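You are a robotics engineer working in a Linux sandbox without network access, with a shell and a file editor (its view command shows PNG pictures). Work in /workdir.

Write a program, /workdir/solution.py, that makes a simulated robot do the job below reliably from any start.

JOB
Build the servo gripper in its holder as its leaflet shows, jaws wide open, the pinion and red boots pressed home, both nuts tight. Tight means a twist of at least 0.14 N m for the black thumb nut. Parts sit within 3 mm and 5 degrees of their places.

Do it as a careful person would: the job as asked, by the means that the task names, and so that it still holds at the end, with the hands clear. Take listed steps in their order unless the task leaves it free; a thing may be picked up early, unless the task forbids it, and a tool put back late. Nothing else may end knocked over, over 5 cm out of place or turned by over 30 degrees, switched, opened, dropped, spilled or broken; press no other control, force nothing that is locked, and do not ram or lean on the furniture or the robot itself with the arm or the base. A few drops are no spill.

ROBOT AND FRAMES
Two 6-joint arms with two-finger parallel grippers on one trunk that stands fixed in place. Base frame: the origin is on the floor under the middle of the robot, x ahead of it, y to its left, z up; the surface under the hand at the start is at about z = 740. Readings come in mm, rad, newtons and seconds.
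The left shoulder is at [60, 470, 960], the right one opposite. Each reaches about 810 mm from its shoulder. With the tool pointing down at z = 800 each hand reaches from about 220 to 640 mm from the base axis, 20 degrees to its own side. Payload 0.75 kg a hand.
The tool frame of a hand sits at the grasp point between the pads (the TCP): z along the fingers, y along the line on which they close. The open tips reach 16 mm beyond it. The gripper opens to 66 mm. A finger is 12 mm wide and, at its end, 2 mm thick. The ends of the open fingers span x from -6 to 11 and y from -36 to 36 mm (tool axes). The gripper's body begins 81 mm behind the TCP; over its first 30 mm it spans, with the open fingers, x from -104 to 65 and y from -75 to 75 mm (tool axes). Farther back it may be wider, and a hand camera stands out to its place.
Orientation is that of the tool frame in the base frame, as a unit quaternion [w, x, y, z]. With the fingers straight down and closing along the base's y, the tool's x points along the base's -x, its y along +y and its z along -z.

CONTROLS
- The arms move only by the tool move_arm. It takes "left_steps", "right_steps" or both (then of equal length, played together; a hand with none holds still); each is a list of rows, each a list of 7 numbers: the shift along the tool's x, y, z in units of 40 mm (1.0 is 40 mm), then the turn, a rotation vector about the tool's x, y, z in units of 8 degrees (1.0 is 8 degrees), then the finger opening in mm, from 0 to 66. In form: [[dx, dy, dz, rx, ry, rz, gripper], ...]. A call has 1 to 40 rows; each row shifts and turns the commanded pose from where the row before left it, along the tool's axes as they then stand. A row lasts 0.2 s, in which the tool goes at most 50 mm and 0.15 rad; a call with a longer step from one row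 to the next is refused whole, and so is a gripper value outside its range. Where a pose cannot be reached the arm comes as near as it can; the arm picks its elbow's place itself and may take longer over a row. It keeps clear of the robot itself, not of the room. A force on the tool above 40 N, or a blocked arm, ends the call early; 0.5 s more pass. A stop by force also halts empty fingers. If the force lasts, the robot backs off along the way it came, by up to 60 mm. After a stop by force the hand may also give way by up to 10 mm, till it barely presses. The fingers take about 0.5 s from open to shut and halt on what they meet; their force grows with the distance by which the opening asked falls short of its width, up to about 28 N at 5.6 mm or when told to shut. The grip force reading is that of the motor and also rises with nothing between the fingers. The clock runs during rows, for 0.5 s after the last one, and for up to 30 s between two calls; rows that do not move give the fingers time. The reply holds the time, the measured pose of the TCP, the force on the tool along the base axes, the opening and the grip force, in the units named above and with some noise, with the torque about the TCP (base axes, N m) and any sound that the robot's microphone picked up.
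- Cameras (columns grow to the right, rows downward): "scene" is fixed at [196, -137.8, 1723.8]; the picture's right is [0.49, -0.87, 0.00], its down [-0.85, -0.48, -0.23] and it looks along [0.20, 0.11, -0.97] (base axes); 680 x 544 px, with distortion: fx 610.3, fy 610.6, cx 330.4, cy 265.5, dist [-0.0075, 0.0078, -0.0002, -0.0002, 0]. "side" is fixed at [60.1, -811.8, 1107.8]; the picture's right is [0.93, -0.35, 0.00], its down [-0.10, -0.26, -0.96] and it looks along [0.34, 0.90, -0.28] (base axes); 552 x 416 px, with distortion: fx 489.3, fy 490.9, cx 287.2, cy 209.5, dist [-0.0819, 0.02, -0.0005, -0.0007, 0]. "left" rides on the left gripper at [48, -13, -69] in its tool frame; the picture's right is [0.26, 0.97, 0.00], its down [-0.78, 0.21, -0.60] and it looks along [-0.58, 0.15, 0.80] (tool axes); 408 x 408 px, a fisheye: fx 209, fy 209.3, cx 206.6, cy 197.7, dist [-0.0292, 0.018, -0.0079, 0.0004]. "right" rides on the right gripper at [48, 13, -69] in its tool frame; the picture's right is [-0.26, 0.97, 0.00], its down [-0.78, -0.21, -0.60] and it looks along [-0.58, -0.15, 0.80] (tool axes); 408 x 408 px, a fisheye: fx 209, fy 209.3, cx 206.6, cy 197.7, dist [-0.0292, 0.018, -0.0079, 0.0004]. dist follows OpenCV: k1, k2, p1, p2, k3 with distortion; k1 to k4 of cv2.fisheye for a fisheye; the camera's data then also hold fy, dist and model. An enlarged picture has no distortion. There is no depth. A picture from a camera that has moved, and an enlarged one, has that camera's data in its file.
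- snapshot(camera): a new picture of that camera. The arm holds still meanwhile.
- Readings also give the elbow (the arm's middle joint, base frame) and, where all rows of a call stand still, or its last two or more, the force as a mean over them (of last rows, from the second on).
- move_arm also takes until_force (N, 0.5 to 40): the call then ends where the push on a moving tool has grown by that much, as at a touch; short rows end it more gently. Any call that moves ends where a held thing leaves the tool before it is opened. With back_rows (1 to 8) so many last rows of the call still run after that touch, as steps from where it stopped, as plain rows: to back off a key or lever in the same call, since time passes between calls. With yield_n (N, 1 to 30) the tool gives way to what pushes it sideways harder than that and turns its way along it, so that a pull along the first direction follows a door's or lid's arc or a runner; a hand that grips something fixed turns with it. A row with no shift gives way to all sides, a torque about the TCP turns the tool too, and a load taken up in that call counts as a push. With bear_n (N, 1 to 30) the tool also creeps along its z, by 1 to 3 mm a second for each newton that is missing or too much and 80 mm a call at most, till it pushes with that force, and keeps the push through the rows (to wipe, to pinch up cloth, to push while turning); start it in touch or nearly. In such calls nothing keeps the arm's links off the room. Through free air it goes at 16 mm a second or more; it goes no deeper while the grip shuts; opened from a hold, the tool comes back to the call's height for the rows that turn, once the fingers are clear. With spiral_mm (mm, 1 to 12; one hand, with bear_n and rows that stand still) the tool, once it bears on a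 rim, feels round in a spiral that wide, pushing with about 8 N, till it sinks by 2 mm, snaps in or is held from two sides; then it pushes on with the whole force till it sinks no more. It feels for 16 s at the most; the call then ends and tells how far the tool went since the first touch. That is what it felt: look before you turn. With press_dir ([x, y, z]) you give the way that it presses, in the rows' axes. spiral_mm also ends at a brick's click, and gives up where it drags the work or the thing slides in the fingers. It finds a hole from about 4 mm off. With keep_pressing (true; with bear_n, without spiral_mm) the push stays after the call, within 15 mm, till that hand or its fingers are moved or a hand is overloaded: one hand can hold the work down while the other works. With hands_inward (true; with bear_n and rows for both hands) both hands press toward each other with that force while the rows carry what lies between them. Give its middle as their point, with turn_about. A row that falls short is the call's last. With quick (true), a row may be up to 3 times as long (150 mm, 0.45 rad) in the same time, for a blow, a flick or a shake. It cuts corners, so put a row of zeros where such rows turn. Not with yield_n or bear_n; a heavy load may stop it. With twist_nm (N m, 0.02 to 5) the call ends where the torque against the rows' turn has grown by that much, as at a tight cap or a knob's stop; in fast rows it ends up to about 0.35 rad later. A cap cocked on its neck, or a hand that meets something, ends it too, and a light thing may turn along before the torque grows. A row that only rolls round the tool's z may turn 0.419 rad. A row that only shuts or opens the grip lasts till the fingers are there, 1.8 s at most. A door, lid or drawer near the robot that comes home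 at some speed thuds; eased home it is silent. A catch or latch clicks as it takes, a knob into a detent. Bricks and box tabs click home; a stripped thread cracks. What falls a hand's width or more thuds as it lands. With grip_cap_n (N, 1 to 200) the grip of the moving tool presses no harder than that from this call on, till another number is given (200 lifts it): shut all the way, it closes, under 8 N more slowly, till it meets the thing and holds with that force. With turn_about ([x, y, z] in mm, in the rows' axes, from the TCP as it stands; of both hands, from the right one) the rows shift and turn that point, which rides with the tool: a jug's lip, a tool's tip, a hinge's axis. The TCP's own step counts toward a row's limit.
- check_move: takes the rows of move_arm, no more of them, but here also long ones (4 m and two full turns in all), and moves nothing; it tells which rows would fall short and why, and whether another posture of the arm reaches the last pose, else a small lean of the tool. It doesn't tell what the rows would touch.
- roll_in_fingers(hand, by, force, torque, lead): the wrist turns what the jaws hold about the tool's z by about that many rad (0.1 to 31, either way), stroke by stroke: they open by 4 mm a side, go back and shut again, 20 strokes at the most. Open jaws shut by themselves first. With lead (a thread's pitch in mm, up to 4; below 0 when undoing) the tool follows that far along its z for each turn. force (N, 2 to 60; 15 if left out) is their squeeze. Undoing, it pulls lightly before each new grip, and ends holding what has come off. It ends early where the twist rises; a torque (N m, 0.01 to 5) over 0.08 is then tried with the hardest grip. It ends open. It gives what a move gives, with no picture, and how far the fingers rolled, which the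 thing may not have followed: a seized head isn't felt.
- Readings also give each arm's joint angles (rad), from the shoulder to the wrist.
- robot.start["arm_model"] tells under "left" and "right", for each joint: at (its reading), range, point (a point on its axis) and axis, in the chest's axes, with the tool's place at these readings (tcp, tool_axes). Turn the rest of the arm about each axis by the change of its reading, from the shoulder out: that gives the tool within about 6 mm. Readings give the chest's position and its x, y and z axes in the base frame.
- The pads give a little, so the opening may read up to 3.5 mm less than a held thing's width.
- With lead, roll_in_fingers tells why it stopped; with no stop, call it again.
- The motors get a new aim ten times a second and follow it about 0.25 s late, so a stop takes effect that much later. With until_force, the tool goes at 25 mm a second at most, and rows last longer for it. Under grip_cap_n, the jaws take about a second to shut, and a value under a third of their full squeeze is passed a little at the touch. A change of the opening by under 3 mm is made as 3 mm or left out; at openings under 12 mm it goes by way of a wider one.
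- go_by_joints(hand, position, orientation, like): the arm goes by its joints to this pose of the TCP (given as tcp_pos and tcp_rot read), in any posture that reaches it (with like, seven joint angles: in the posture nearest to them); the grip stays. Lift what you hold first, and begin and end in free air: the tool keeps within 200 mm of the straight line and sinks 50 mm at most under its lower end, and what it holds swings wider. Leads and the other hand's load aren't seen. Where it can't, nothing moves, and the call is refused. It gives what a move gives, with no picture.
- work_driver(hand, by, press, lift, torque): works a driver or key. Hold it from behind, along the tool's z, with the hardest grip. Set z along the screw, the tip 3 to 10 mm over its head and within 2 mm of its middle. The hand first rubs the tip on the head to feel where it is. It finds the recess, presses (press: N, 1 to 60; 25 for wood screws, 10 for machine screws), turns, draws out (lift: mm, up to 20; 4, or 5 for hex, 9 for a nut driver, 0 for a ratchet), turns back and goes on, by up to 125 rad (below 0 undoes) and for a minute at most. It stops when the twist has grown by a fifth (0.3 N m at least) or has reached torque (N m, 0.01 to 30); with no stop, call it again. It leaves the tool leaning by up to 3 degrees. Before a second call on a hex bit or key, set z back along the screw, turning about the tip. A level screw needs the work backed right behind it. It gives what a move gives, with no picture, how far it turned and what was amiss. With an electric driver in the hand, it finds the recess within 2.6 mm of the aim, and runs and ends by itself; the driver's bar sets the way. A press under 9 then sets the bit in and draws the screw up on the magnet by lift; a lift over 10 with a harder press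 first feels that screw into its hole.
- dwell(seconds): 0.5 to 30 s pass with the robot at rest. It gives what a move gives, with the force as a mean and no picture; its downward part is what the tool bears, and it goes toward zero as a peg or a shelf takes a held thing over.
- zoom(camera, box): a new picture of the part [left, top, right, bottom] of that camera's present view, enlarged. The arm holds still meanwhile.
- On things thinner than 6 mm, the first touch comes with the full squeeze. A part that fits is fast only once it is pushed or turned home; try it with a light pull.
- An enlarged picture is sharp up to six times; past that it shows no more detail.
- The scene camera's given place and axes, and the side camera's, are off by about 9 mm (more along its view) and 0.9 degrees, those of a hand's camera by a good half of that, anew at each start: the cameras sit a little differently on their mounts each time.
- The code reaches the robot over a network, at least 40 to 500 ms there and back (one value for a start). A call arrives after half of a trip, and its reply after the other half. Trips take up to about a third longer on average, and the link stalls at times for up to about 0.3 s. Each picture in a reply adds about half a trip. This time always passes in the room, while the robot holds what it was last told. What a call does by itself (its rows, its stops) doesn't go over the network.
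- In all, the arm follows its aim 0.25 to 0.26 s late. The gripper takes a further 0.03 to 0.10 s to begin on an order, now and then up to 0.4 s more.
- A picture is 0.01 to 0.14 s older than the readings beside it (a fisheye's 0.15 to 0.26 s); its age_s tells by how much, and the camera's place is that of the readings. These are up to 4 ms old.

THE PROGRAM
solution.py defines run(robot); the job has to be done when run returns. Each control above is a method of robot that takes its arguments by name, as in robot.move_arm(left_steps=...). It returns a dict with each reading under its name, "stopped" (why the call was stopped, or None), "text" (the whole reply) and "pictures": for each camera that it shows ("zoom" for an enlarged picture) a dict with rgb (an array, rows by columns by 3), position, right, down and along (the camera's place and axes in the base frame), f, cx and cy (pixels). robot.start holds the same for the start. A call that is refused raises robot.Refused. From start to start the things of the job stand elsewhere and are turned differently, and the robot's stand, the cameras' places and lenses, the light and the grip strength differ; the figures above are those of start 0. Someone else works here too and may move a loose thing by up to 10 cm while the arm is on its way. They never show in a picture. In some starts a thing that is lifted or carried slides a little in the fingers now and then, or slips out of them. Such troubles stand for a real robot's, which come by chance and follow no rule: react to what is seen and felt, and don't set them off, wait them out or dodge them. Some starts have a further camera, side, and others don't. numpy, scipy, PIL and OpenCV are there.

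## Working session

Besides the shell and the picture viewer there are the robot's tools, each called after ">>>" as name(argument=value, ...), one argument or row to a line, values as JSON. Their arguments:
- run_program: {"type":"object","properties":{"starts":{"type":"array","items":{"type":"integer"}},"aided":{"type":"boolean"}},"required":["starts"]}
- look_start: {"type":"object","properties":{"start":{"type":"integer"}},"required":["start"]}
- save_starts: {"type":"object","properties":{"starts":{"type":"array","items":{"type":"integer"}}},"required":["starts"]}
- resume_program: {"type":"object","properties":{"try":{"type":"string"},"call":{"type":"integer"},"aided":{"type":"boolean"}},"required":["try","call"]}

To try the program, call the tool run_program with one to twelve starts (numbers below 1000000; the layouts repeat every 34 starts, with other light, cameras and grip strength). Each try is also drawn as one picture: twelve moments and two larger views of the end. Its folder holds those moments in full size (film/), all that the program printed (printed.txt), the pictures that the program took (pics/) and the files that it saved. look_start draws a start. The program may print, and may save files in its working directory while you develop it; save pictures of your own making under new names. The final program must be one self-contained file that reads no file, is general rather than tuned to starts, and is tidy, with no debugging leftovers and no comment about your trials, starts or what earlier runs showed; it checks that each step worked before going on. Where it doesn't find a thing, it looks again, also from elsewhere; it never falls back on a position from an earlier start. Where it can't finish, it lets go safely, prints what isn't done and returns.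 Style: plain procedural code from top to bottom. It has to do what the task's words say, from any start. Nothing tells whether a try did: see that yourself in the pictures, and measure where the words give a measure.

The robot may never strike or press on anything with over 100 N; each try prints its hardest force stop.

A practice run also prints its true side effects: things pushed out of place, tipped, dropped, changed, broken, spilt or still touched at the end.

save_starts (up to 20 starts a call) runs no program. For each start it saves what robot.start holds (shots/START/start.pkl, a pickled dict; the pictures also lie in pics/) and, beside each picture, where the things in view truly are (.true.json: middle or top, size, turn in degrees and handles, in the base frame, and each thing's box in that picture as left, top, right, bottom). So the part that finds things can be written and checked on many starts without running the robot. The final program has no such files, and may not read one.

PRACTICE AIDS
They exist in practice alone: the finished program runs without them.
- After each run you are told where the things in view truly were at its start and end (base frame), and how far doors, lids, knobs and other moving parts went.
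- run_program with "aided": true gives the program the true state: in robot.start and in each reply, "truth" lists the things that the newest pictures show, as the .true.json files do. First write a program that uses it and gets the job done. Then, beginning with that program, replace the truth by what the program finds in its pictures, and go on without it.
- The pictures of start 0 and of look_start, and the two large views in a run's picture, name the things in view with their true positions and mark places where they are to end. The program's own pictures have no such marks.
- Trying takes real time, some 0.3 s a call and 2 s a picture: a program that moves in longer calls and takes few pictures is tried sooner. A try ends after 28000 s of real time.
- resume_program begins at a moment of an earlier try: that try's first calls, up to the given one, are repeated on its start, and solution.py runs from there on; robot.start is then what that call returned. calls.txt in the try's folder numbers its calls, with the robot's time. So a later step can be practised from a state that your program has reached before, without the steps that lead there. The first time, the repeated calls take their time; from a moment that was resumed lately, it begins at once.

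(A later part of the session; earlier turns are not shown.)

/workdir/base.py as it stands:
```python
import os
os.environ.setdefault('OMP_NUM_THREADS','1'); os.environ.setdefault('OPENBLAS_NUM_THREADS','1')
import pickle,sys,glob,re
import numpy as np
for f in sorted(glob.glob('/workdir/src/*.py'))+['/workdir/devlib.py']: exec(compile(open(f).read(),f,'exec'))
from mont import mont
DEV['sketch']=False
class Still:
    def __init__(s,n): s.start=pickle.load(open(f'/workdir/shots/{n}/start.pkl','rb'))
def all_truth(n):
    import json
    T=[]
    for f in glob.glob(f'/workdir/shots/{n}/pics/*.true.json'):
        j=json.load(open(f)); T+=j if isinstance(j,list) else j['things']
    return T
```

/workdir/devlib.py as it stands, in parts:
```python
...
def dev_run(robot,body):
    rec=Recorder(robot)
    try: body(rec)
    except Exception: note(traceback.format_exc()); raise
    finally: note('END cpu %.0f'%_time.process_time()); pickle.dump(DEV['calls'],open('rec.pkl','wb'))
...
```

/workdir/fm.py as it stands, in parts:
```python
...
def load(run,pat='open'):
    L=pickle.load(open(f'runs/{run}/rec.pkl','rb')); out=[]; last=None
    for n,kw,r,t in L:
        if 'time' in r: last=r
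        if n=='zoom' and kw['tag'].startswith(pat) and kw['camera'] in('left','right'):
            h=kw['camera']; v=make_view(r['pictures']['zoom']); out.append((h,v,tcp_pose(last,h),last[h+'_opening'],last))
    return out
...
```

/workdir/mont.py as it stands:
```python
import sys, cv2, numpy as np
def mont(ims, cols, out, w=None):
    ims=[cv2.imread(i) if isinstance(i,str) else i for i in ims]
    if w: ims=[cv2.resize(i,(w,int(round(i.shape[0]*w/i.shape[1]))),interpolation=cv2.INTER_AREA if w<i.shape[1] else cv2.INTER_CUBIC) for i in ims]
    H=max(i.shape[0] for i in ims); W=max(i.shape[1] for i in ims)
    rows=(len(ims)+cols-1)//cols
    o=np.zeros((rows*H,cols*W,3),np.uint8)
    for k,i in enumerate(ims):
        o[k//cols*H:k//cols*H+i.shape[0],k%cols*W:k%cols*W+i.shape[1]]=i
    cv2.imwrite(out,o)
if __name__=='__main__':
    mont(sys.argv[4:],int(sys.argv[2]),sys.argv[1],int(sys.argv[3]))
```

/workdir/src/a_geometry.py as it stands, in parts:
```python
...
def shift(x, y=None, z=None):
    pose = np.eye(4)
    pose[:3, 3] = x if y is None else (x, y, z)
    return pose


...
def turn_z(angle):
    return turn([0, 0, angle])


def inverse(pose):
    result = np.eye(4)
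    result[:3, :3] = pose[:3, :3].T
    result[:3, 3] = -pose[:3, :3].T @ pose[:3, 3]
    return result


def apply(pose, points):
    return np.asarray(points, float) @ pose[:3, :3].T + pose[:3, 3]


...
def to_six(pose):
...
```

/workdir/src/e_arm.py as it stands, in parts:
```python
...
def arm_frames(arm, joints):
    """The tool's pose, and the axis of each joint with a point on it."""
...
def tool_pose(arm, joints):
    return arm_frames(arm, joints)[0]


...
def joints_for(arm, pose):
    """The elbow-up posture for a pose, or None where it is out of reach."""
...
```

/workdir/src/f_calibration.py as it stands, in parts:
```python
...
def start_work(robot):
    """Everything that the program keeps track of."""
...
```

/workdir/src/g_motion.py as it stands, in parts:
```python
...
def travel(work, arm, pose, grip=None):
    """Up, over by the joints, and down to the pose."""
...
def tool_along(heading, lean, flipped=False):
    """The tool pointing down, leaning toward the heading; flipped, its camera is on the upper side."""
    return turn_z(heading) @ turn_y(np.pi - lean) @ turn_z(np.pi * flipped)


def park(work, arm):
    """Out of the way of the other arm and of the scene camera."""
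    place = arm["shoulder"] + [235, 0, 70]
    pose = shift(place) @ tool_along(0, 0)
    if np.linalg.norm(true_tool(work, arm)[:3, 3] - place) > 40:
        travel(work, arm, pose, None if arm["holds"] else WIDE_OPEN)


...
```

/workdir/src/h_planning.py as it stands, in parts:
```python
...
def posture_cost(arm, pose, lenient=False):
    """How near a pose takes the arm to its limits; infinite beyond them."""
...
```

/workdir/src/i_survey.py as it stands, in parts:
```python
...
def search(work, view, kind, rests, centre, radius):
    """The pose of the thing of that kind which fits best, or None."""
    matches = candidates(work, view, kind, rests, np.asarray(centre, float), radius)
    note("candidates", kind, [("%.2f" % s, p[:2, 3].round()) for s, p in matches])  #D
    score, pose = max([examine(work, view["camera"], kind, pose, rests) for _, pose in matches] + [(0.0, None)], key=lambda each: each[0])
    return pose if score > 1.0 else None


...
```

View /workdir/v/a.png

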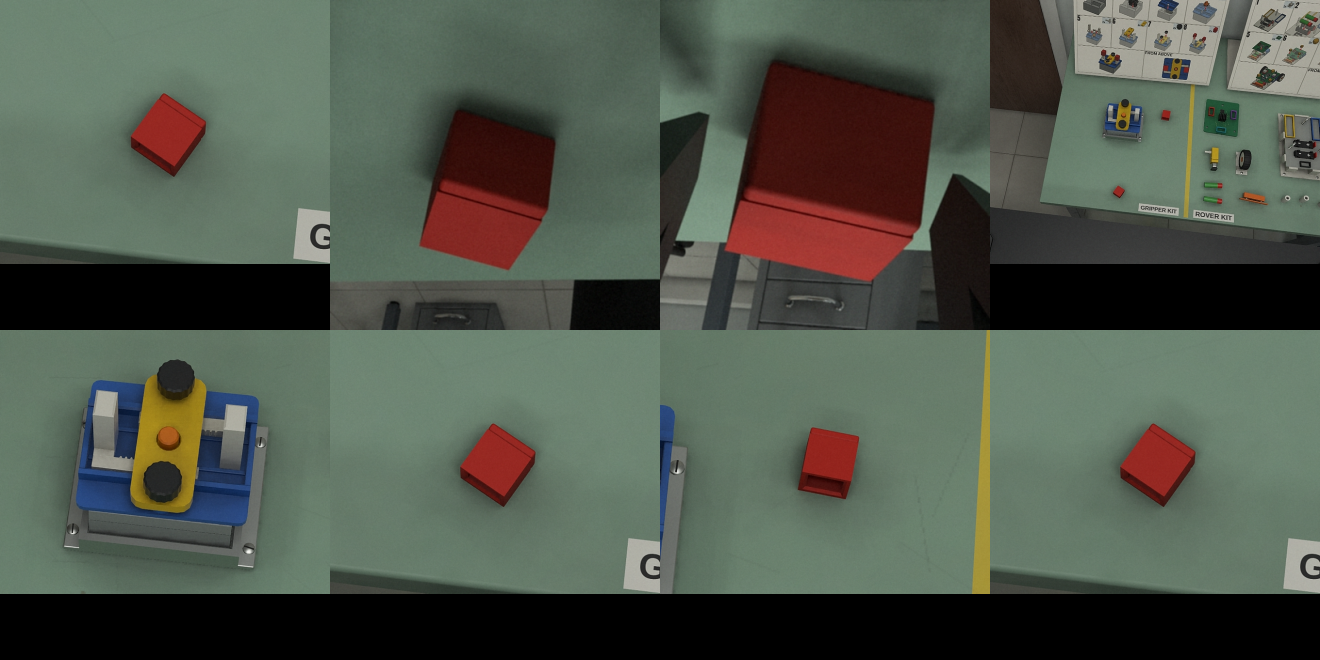

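```bash
cd /workdir; cp solution.py drv_full.py; cat > solution.py <<'E'
import sys; sys.path.insert(0,'/workdir')
from base import *
import base
def run(robot): dev_run(robot,body)
def body(robot):
    work=start_work(robot); rng=np.random.default_rng(1); out=[]
    for a in work['arms'].values(): park(work,a)
    for hand in HANDS:
        arm=work['arms'][hand]; n=0
        travel(work,arm,shift(400,-arm['way']*100,900)@tool_along(0,0))
        while n<(500 if hand=='right' else 150):
            p=np.array([rng.uniform(230,450),rng.uniform(-350,300)*arm['way'],rng.uniform(755,920)])
            pose=shift(p)@tool_along(rng.uniform(-np.pi,np.pi),rng.uniform(0,55)*DEG)@turn_z(rng.uniform(-np.pi,np.pi))
            if posture_cost(arm,pose)==np.inf: continue
            q=joints_for(arm,pose); w=arm_frames(arm,q)[2][3]
            if w[0]>300: continue
            n+=1
            q0=arm['joints']; P=[tool_pose(arm,q0+(q-q0)*s) for s in np.linspace(0,1,9)]
            rows=[[*map(float,to_six(inverse(a)@b)/ROW_UNITS),66.] for a,b in zip(P,P[1:])]
            try: r=robot.check_move(**{hand+'_steps':rows}); out.append((hand,q,r['text']))
            except robot.Refused as e: out.append((hand,q,'REFUSED '+str(e)))
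        park(work,arm)
    pickle.dump((out,work['arms']),open('body.pkl','wb'))
E
```

```text
(no output)
```

>>> run_program(
  starts=[1],
  aided=true,
)

```text
start 1: the program ran to its end; ended at 167 s after 656 calls; force stops 0; side effects: none; picture: runs/027_start1/film.png
truly, at the start (base frame, mm): gripper servo middle [393.0, -128.0, 761.0], turned -44.0 degrees; guide plate middle [536.0, 136.0, 746.0], turned -98.0 degrees; gripper cover middle [528.0, -142.0, 744.0], turned -18.0 degrees; rack jaw middle [572.0, 13.0, 765.0], turned -103.0 degrees; rack jaw middle [288.0, 150.0, 765.0], turned -150.0 degrees; pinion middle [453.0, -147.0, 752.0], turned -161.0 degrees; finger boot middle [596.0, -90.0, 749.0], turned -62.0 degrees; black thumb nut middle [292.0, -197.0, 748.0], turned -3.0 degrees; finger boot middle [274.0, -40.0, 749.0], turned -42.0 degrees; black thumb nut middle [268.0, -138.0, 748.0], turned 146.0 degrees; yellow gear motor middle [405.0, -275.0, 751.0], turned -90.0 degrees; battery middle [328.0, -275.0, 747.0], turned -86.0 degrees; battery middle [286.0, -275.0, 747.0], turned -93.0 degrees; rover wheel middle [406.0, -355.0, 771.0], turned 0.0 degrees; bumper middle [303.0, -385.0, 749.0], turned -96.0 degrees; controller deck middle [546.0, -296.0, 750.0], turned -93.0 degrees
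truly, at the end (base frame, mm): gripper servo middle [393.0, -128.0, 761.0], turned -44.0 degrees; guide plate middle [536.0, 136.0, 746.0], turned -98.0 degrees; gripper cover middle [528.0, -142.0, 744.0], turned -18.0 degrees; rack jaw middle [572.0, 13.0, 765.0], turned -103.0 degrees; rack jaw middle [288.0, 150.0, 765.0], turned -150.0 degrees; pinion middle [453.0, -147.0, 752.0], turned -161.0 degrees; finger boot middle [596.0, -90.0, 749.0], turned -62.0 degrees; black thumb nut middle [292.0, -197.0, 748.0], turned -3.0 degrees; finger boot middle [274.0, -40.0, 749.0], turned -42.0 degrees; black thumb nut middle [268.0, -138.0, 748.0], turned 146.0 degrees; spacer sleeve middle [310.0, -470.0, 754.0], turned 90.0 degrees; spacer sleeve middle [316.0, -520.0, 754.0], turned 90.0 degrees; bumper middle [303.0, -385.0, 749.0], turned -96.0 degrees; spacer sleeve middle [310.0, -570.0, 754.0], turned 90.0 degrees; rover wheel middle [406.0, -355.0, 771.0], turned 0.0 degrees; rover chassis middle [480.0, -520.0, 780.0], turned -90.0 degrees
```

```bash
cd /workdir; cp drv_full.py solution.py; cat > t30.py <<'E'
from base import *
import collections
out,arms=pickle.load(open('runs/027_start1/body.pkl','rb'))
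print(collections.Counter(re.sub(r'[-\d.]+','N',t)[:110] for h,q,t in out).most_common(6))
rows=[]
for h,q,t in out:
    a=arms[h]; pose,ax,pts=arm_frames(a,q)
    bad=bool(re.search(r'row 8[^;]*body|rows[^;]*8[^;]*body',t)) or ('body' in t and '8' in re.findall(r'row (\d)',t))
    rows.append((h,'body' in t,bad,pts[2],pts[3],pose,t))
print([t for h,q,t in out if 'body' in t][:2])
for r in [r for r in rows if r[1]][:40]:
    m=[1,1 if r[0]=='right' else -1,1]
    print(r[0][0],int(r[2]),(r[3]*m).round(),(r[4]*m).round(),(r[5][:3,3]*m).round(),apply(r[5],HAND_POINTS)[:,0].min().round())
pickle.dump(rows,open('/tmp/body_rows.pkl','wb'))
E
python3 t30.py
```

```text
[('every row is in reach', 596), ("right hand would fall short: row N (row N: the arm would meet the robot's body; short by N mm and N rad; no cl", 23), ("right hand would fall short: row N, N (row N: the arm would meet the robot's body; short by N mm and N rad; no", 12), ("left hand would fall short: row N (row N: the arm would meet the robot's body; short by N mm and N rad; no cle", 9), ("left hand would fall short: row N, N (row N: the arm would meet the robot's body; short by N mm and N rad; no ", 5), ("right hand would fall short: row N, N, N (row N: the arm would meet the robot's body; short by N mm and N rad;", 3)]
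["left hand would fall short: row 8 (row 8: the arm would meet the robot's body; short by 15.0 mm and 0.262 rad; another posture of the arm reaches the last pose)", "left hand would fall short: row 8 (row 8: the arm would meet the robot's body; short by 17.0 mm and 0.175 rad; no clear posture reaches the last pose from here; it does with the tool turned by [-0.122, 0.227, -0.035] rad about the base axes)"]
l 1 [ 115. -211. 1112.] [154. -29. 877.] [314. -23. 758.] 102.0
l 1 [ 109. -345. 1235.] [ 159. -217.  968.] [ 240. -236.  787.] 94.0
l 1 [ 139. -277. 1183.] [216. -87. 964.] [ 256. -116.  770.] 158.0
l 0 [ 110. -254. 1171.] [155. -58. 948.] [253. -94. 778.] 90.0
l 1 [ 102. -375. 1248.] [ 168. -229.  994.] [ 234. -243.  806.] 107.0
l 0 [ 104. -221. 1132.] [141. -15. 916.] [278. -27. 771.] 81.0
l 1 [ 124. -204. 1097.] [187.  58. 964.] [239. 149. 795.] 130.0
l 1 [  84. -352. 1241.] [ 114. -207.  981.] [ 234. -285.  841.] 53.0
l 0 [ 107. -213. 1118.] [150.  22. 936.] [248.  31. 763.] 89.0
l 0 [ 137. -306. 1206.] [ 155. -268.  909.] [ 286. -286.  759.] 90.0
l 1 [ 132. -204. 1092.] [201.  50. 948.] [273. -23. 777.] 153.0
l 0 [  94. -233. 1150.] [123. -26. 934.] [233. -77. 775.] 66.0
l 1 [ 120. -199. 1088.] [167.  13. 881.] [ 256. -119.  761.] 112.0
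l 1 [ 110. -357. 1240.] [ 170. -221.  980.] [ 295. -226.  825.] 108.0
l 1 [ 110. -207. 1107.] [160.  55. 968.] [257.  43. 794.] 103.0
r 0 [ 134. -345. 1229.] [ 192. -248.  951.] [ 242. -238.  758.] 108.0
r 0 [  69. -250. 1172.] [  75. -112.  906.] [ 232. -110.  782.] 24.0
r 1 [ 129. -264. 1175.] [189. -83. 943.] [ 236. -163.  766.] 142.0
r 1 [ 104. -225. 1138.] [148.  24. 977.] [252. -29. 815.] 92.0
r 1 [  82. -352. 1241.] [ 107. -220.  972.] [ 243. -278.  838.] 47.0
r 0 [ 117. -295. 1204.] [ 165. -150.  946.] [ 243. -211.  773.] 111.0
r 1 [ 132. -347. 1231.] [ 210. -214.  973.] [ 237. -258.  780.] 143.0
r 0 [ 103. -321. 1223.] [ 125. -245.  934.] [ 266. -291.  800.] 73.0
r 1 [ 126. -325. 1221.] [ 188. -187.  962.] [ 287. -201.  789.] 123.0
r 0 [  83. -199. 1100.] [104.  44. 926.] [255.  14. 798.] 49.0
r 0 [ 103. -297. 1208.] [ 121. -228.  917.] [ 241. -236.  757.] 66.0
r 0 [  97. -288. 1203.] [ 130. -120.  956.] [ 245. -127.  793.] 67.0
r 1 [  94. -248. 1167.] [128. -29. 965.] [286. -37. 844.] 66.0
r 1 [ 116. -178. 1034.] [169.  94. 919.] [286. 194. 793.] 108.0
r 1 [ 109. -202. 1099.] [158.  68. 976.] [231.   5. 801.] 105.0
r 1 [  75. -201. 1106.] [ 90.  68. 975.] [231.  79. 834.] 26.0
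r 1 [ 114. -249. 1164.] [ 175.   -4. 1002.] [232.  19. 812.] 106.0
r 1 [ 140. -238. 1143.] [ 183. -113.  874.] [ 248. -261.  756.] 129.0
r 0 [  87. -311. 1220.] [ 105. -203.  941.] [ 265. -172.  825.] 44.0
r 1 [ 128. -200. 1087.] [196.  71. 979.] [239.  37. 787.] 138.0
r 1 [  97. -373. 1248.] [ 147. -242.  982.] [ 246. -272.  811.] 91.0
r 1 [ 176. -476. 1243.] [ 266. -481.  957.] [ 263. -343.  812.] 159.0
r 1 [ 114. -250. 1166.] [169. -30. 970.] [248. -97. 799.] 113.0
r 1 [ 132. -295. 1200.] [ 189. -154.  942.] [ 267. -145.  758.] 133.0
r 1 [ 111. -276. 1191.] [160. -87. 963.] [275.  13. 834.] 95.0
```

```bash
cd /workdir; cat > t31.py <<'E'
from base import *
out,arms=pickle.load(open('runs/027_start1/body.pkl','rb'))
R=[]
for h,q,t in out:
    a=arms[h]; pose,ax,pts=arm_frames(a,q); m=np.array([1,1 if h=='right' else -1,1])
    hp=apply(pose,HAND_POINTS)*m; k=hp[:,0].argmin()
    R.append([('body' in t),*(pts[3]*m),*hp[k],*q,pose[2,3]])
R=np.array(R,float); b=R[:,0]>0
for lo in range(40,300,20):
    s=(R[:,1]>=lo)&(R[:,1]<lo+20); s2=(R[:,4]>=lo)&(R[:,4]<lo+20); print(lo,'wrist',s.sum(),b[s].sum(),' hand',s2.sum(),b[s2].sum())
print(R[b&(R[:,1]>185)].round(1))
import matplotlib; matplotlib.use('Agg'); import matplotlib.pyplot as P
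f,A=P.subplots(1,3,figsize=(13,4.5))
A[0].scatter(R[:,2],R[:,1],c=b,cmap='bwr',s=8); A[1].scatter(R[:,5],R[:,4],c=b,cmap='bwr',s=8); A[2].scatter(R[:,3],R[:,1],c=b,cmap='bwr',s=8); f.savefig('v/a.png',dpi=85)
E
python3 t31.py 2>&1 | tail -32
```

```text
40 wrist 0 0  hand 11 5
60 wrist 2 1  hand 16 10
80 wrist 2 1  hand 23 10
100 wrist 13 6  hand 43 12
120 wrist 18 9  hand 61 10
140 wrist 26 11  hand 83 5
160 wrist 37 11  hand 133 0
180 wrist 43 10  hand 120 0
200 wrist 63 4  hand 86 0
220 wrist 76 0  hand 59 0
240 wrist 101 0  hand 11 0
260 wrist 126 1  hand 0 0
280 wrist 143 0  hand 0 0
[[   1.   215.9  -86.9  963.9  157.7  -84.   858.9    1.2    0.6    1.8   -0.3    0.8   -2.8  770.4]
 [   1.   186.5   57.6  964.2  130.4   24.3  970.6    1.3    0.9    1.1   -0.3    0.6   -2.7  794.6]
 [   1.   201.4   50.1  948.5  152.7   93.9  950.8    1.3    0.9    1.1   -0.5    1.4   -0.3  776.7]
 [   1.   192.  -248.2  951.2  108.2 -256.3  852.     1.     0.3    2.5   -0.7    0.3   -1.3  758. ]
 [   1.   189.5  -83.4  943.3  142.1  -54.2  957.6    1.2    0.6    1.9   -0.4    1.1    1.2  766.2]
 [   1.   209.9 -214.3  973.3  143.1 -231.7  874.9    1.     0.3    2.3   -0.4    0.7   -0.5  780.4]
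 [   1.   187.8 -187.3  961.6  122.5 -192.5  965.3    1.1    0.4    2.3   -1.     0.6   -0.6  788.9]
 [   1.   195.6   71.3  978.9  137.9   63.3  873.8    1.3    0.9    1.    -0.3    1.3   -0.4  787.2]
 [   1.   265.8 -480.8  956.9  158.8 -394.1  885.7   -0.1    0.2    2.6    1.2    0.8    1.9  812.4]
 [   1.   188.9 -153.6  941.6  133.5 -154.3  956.4    1.2    0.5    2.1   -0.8    0.5    1.2  757.9]
 [   1.   198.9   72.3  931.9  134.6  136.5  853.3    1.3    1.     1.     0.     0.4    0.1  781.6]
 [   1.   203.2   15.2  950.   139.9   27.8  961.1    1.3    0.8    1.4   -0.9    0.5   -1.3  804.4]
 [   1.   187.3 -254.8  968.4  123.9 -286.4  859.3    1.     0.2    2.5   -0.9    0.8   -1.5  801.7]]
Traceback (most recent call last):
  File "/workdir/t31.py", line 12, in <module>
    import matplotlib; matplotlib.use('Agg'); import matplotlib.pyplot as P
    ^^^^^^^^^^^^^^^^^
ModuleNotFoundError: No module named 'matplotlib'
```

```bash
cd /workdir; grep " turn " runs/026_start14/log.txt | awk '{print}' | sed -n '9,36p' | sed -E 's/\(\[[0-9., -]+\], (-?[0-9.]+), ([0-9]+), \[([0-9.]+), [0-9.]+\]\)/yaw \1 z \3/' | cut -c1-150; python3 - <<'E'
import pickle
C=pickle.load(open('/workdir/runs/026_start14/rec.pkl','rb')); last=None; o=[]
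for i,(n,kw,r) in enumerate(C):
    T=sorted((t['centre'][0],t['yaw']) for t in r.get('truth',[]) if 'nut' in t['name'] and t['centre'][2]>805 and t['centre'][2]<816)
    if i>598 and T and 'time' in r and (last is None or r['time']-last>18): o.append((i,round(r['time']),[int(y) for x,y in T])); last=r['time']
print(o)
E
```

```text
564 713 turn 8 20.5 h 2.7 [0.1 0.5 -1.5] [-0. -0.5 -0.1] [6. -3. 9.] [0.21 0.41 -0.02] tw -0.007 yaw -45.0 z 807.0 20.5
571 727 turn 9 20.2 h 2.2 [0.8 -0.3 -0.8] [0.2 -0.2 -0.8] [-6. 4. 3.] [0.01 0.15 0.1 ] tw 0.088 yaw 145.0 z 807.0 20.2
575 740 turn 10 20.5 h 1.7 [0.4 -0.3 -1.7] [0.2 -0.3 -0.4] [-20. 14. 1.] [-0.13 -0.12 0.1 ] tw 0.066 yaw -27.0 z 806.0 20.5
580 750 turn 11 20.5 h 1.2 [0.5 -0.4 -1.5] [0.1 0. -0.3] [19. -16. -1.] [0.41 0.1 0.06] tw 0.025 yaw -49.0 z 806.0 20.5
581 752 turn 11 20.5 h 1.2 [0.6 -0.2 -1.8] [0. -0. -0.5] [16. -13. -1.] [0.18 0.17 0.01] tw -0.008 yaw -72.0 z 806.0 20.5
582 753 turn 11 20.5 h 1.2 [0.5 -0.3 -1.8] [0. -0. -0.7] [15. -12. -1.] [0.28 0.16 0.03] tw 0.022 yaw -94.0 z 806.0 20.5
583 754 turn 11 20.5 h 1.2 [0.4 -0.7 -1.6] [-0.1 -0. -0.4] [-8. 6. 2.] [-0.05 -0.17 -0.01] tw -0.009 yaw -117.0 z 806.0 20.5
584 756 turn 11 20.5 h 1.2 [0.3 -0.6 -1.6] [0.2 0.1 -0.3] [-14. 12. 2.] [-0.06 -0.35 0.05] tw 0.043 yaw -140.0 z 806.0 20.5
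585 757 turn 11 20.5 h 1.2 [0.4 -0.6 -1.7] [0.1 0. -0.6] [-15. 12. 2.] [-0.24 -0.27 0.05] tw 0.031 yaw -162.0 z 806.0 20.5
586 758 turn 11 20.5 h 1.2 [0.2 -0.6 -1.7] [-0. -0.2 -0.9] [-18. 13. 1.] [-0.19 -0.24 0.12] tw 0.096 yaw 176.0 z 806.0 20.5
587 759 turn 11 20.5 h 1.2 [0.5 -0.4 -1.6] [0.1 -0.3 -1.4] [-19. 13. 3.] [-0.01 -0.2 0.19] tw 0.157 yaw 162.0 z 806.0 20.5
591 768 turn 12 20.5 h 0.7 [0.6 -0.3 -1.5] [0.3 0. -1.1] [15. -16. -2.] [0.22 0.16 0.2 ] tw 0.172 yaw 147.0 z 806.0 20.5
592 770 turn 12 20.5 h 0.7 [0. -0.2 -1.7] [0.2 -0. -1.6] [16. -14. -1.] [0.21 0.22 0.25] tw 0.224 yaw 134.0 z 806.0 20.5
593 771 turn 12 20.5 h 0.7 [-1.5 0.4 -1.6] [0.7 0. -1.8] [17. -16. -2.] [0.25 0.27 0.29] tw 0.256 yaw 126.0 z 806.0 20.5
594 772 turn 12 20.5 h 0.7 [-0.8 1. -1.7] [0.4 -0.2 -1.6] [-9. 8. 2.] [0.08 0.2 0.17] tw 0.168 yaw 116.0 z 806.0 20.9
595 773 turn 12 20.5 h 0.7 [-0.2 1.7 -1.2] [0.6 -0. -1.6] [-14. 11. 2.] [-0.12 -0.45 0.26] tw 0.228 yaw 110.0 z 806.0 20.5
596 774 turn 12 20.5 h 0.7 [0.8 3.2 -0.9] [0.5 -0.4 -1.4] [-16. 10. 1.] [-0.14 -0.11 0.29] tw 0.213 yaw 105.0 z 806.0 20.5
597 776 turn 12 20.5 h 0.7 [3.2 6.1 -0.8] [0.3 -0.3 -0.5] [-10. 7. 0.] [-0.11 -0.03 0.24] tw 0.141 yaw 100.0 z 806.0 20.5
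598 776 turn 12 20.5 h 0.7 [4.5 6.2 -0.8] [0.2 -0.3 -0.4] [-20. 13. -0.] [-0.1 -0.02 0.21] tw -0.007 yaw 100.0 z 806.0 19.4
602 785 turn 13 20.5 h 0.3 [1.6 -0.1 -1.2] [0.2 -0.1 -1.1] [11. -12. -0.] [0.34 0.44 0.27] tw 0.264 yaw 113.0 z 806.0 20.5
603 787 turn 13 20.5 h 0.3 [-0.1 -0.5 -1.1] [0.3 0. -1.6] [17. -15. -3.] [0.16 0.32 0.22] tw 0.185 yaw 106.0 z 806.0 20.5
604 788 turn 13 20.5 h 0.3 [-0.9 0.4 -0.9] [0.4 -0.1 -1. ] [17. -14. -2.] [0.21 0.3 0.1 ] tw 0.082 yaw 99.0 z 806.0 20.5
605 789 turn 13 20.5 h 0.3 [-0.2 0.6 -0.8] [0.5 -0.3 -1. ] [-4. 5. 1.] [-0.07 0.09 0.16] tw 0.161 yaw 97.0 z 806.0 20.5
606 790 turn 13 20.5 h 0.3 [0.4 0.7 -0.8] [0.4 -0.3 -1.1] [-14. 12. 2.] [-0.15 -0.37 0.2 ] tw 0.175 yaw 95.0 z 806.0 20.5
607 791 turn 13 20.5 h 0.3 [0.9 2.2 -0.6] [0.4 -0.3 -1.1] [-16. 11. 1.] [-0.07 -0.36 0.17] tw 0.102 yaw 94.0 z 806.0 20.5
608 792 turn 13 20.5 h 0.3 [2.3 4. -0.5] [0.2 -0.6 -0.9] [-19. 13. 1.] [-0.08 -0.04 0.23] tw 0.093 yaw 92.0 z 806.0 20.9
609 794 turn 13 20.5 h 0.3 [3.1 3.8 -0.4] [-0.2 -0.4 -1.1] [-20. 14. 2.] [-0.11 -0.16 0.33] tw 0.169 yaw 92.0 z 806.0 20.5
665 867 turn 0 20.5 h 6.5 [1. 1.3 -1.4] [-0. 0.1 -0.1] [-1. 1. -2.] [-0.19 -0.21 0.02] tw 0.014 yaw 94.0 z 811.0 20.2
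[(599, 777, [103]), (611, 797, [95]), (625, 817, [101]), (646, 837, [103]), (658, 856, [104]), (668, 874, [105]), (674, 893, [105]), (682, 914, [107]), (688, 933, [116]), (694, 953, [126]), (705, 976, [151, 135]), (713, 997, [-22, 135]), (723, 1015, [121, 136]), (736, 1034, [-48, 135]), (749, 1053, [-53, 135]), (761, 1071, [-55, 136]), (774, 1097, [-55, 136]), (790, 1125, [-55, 136]), (806, 1154, [-55, 136]), (823, 1183, [-55, 136]), (840, 1212, [-55, 136]), (857, 1241, [-55, 136])]
```

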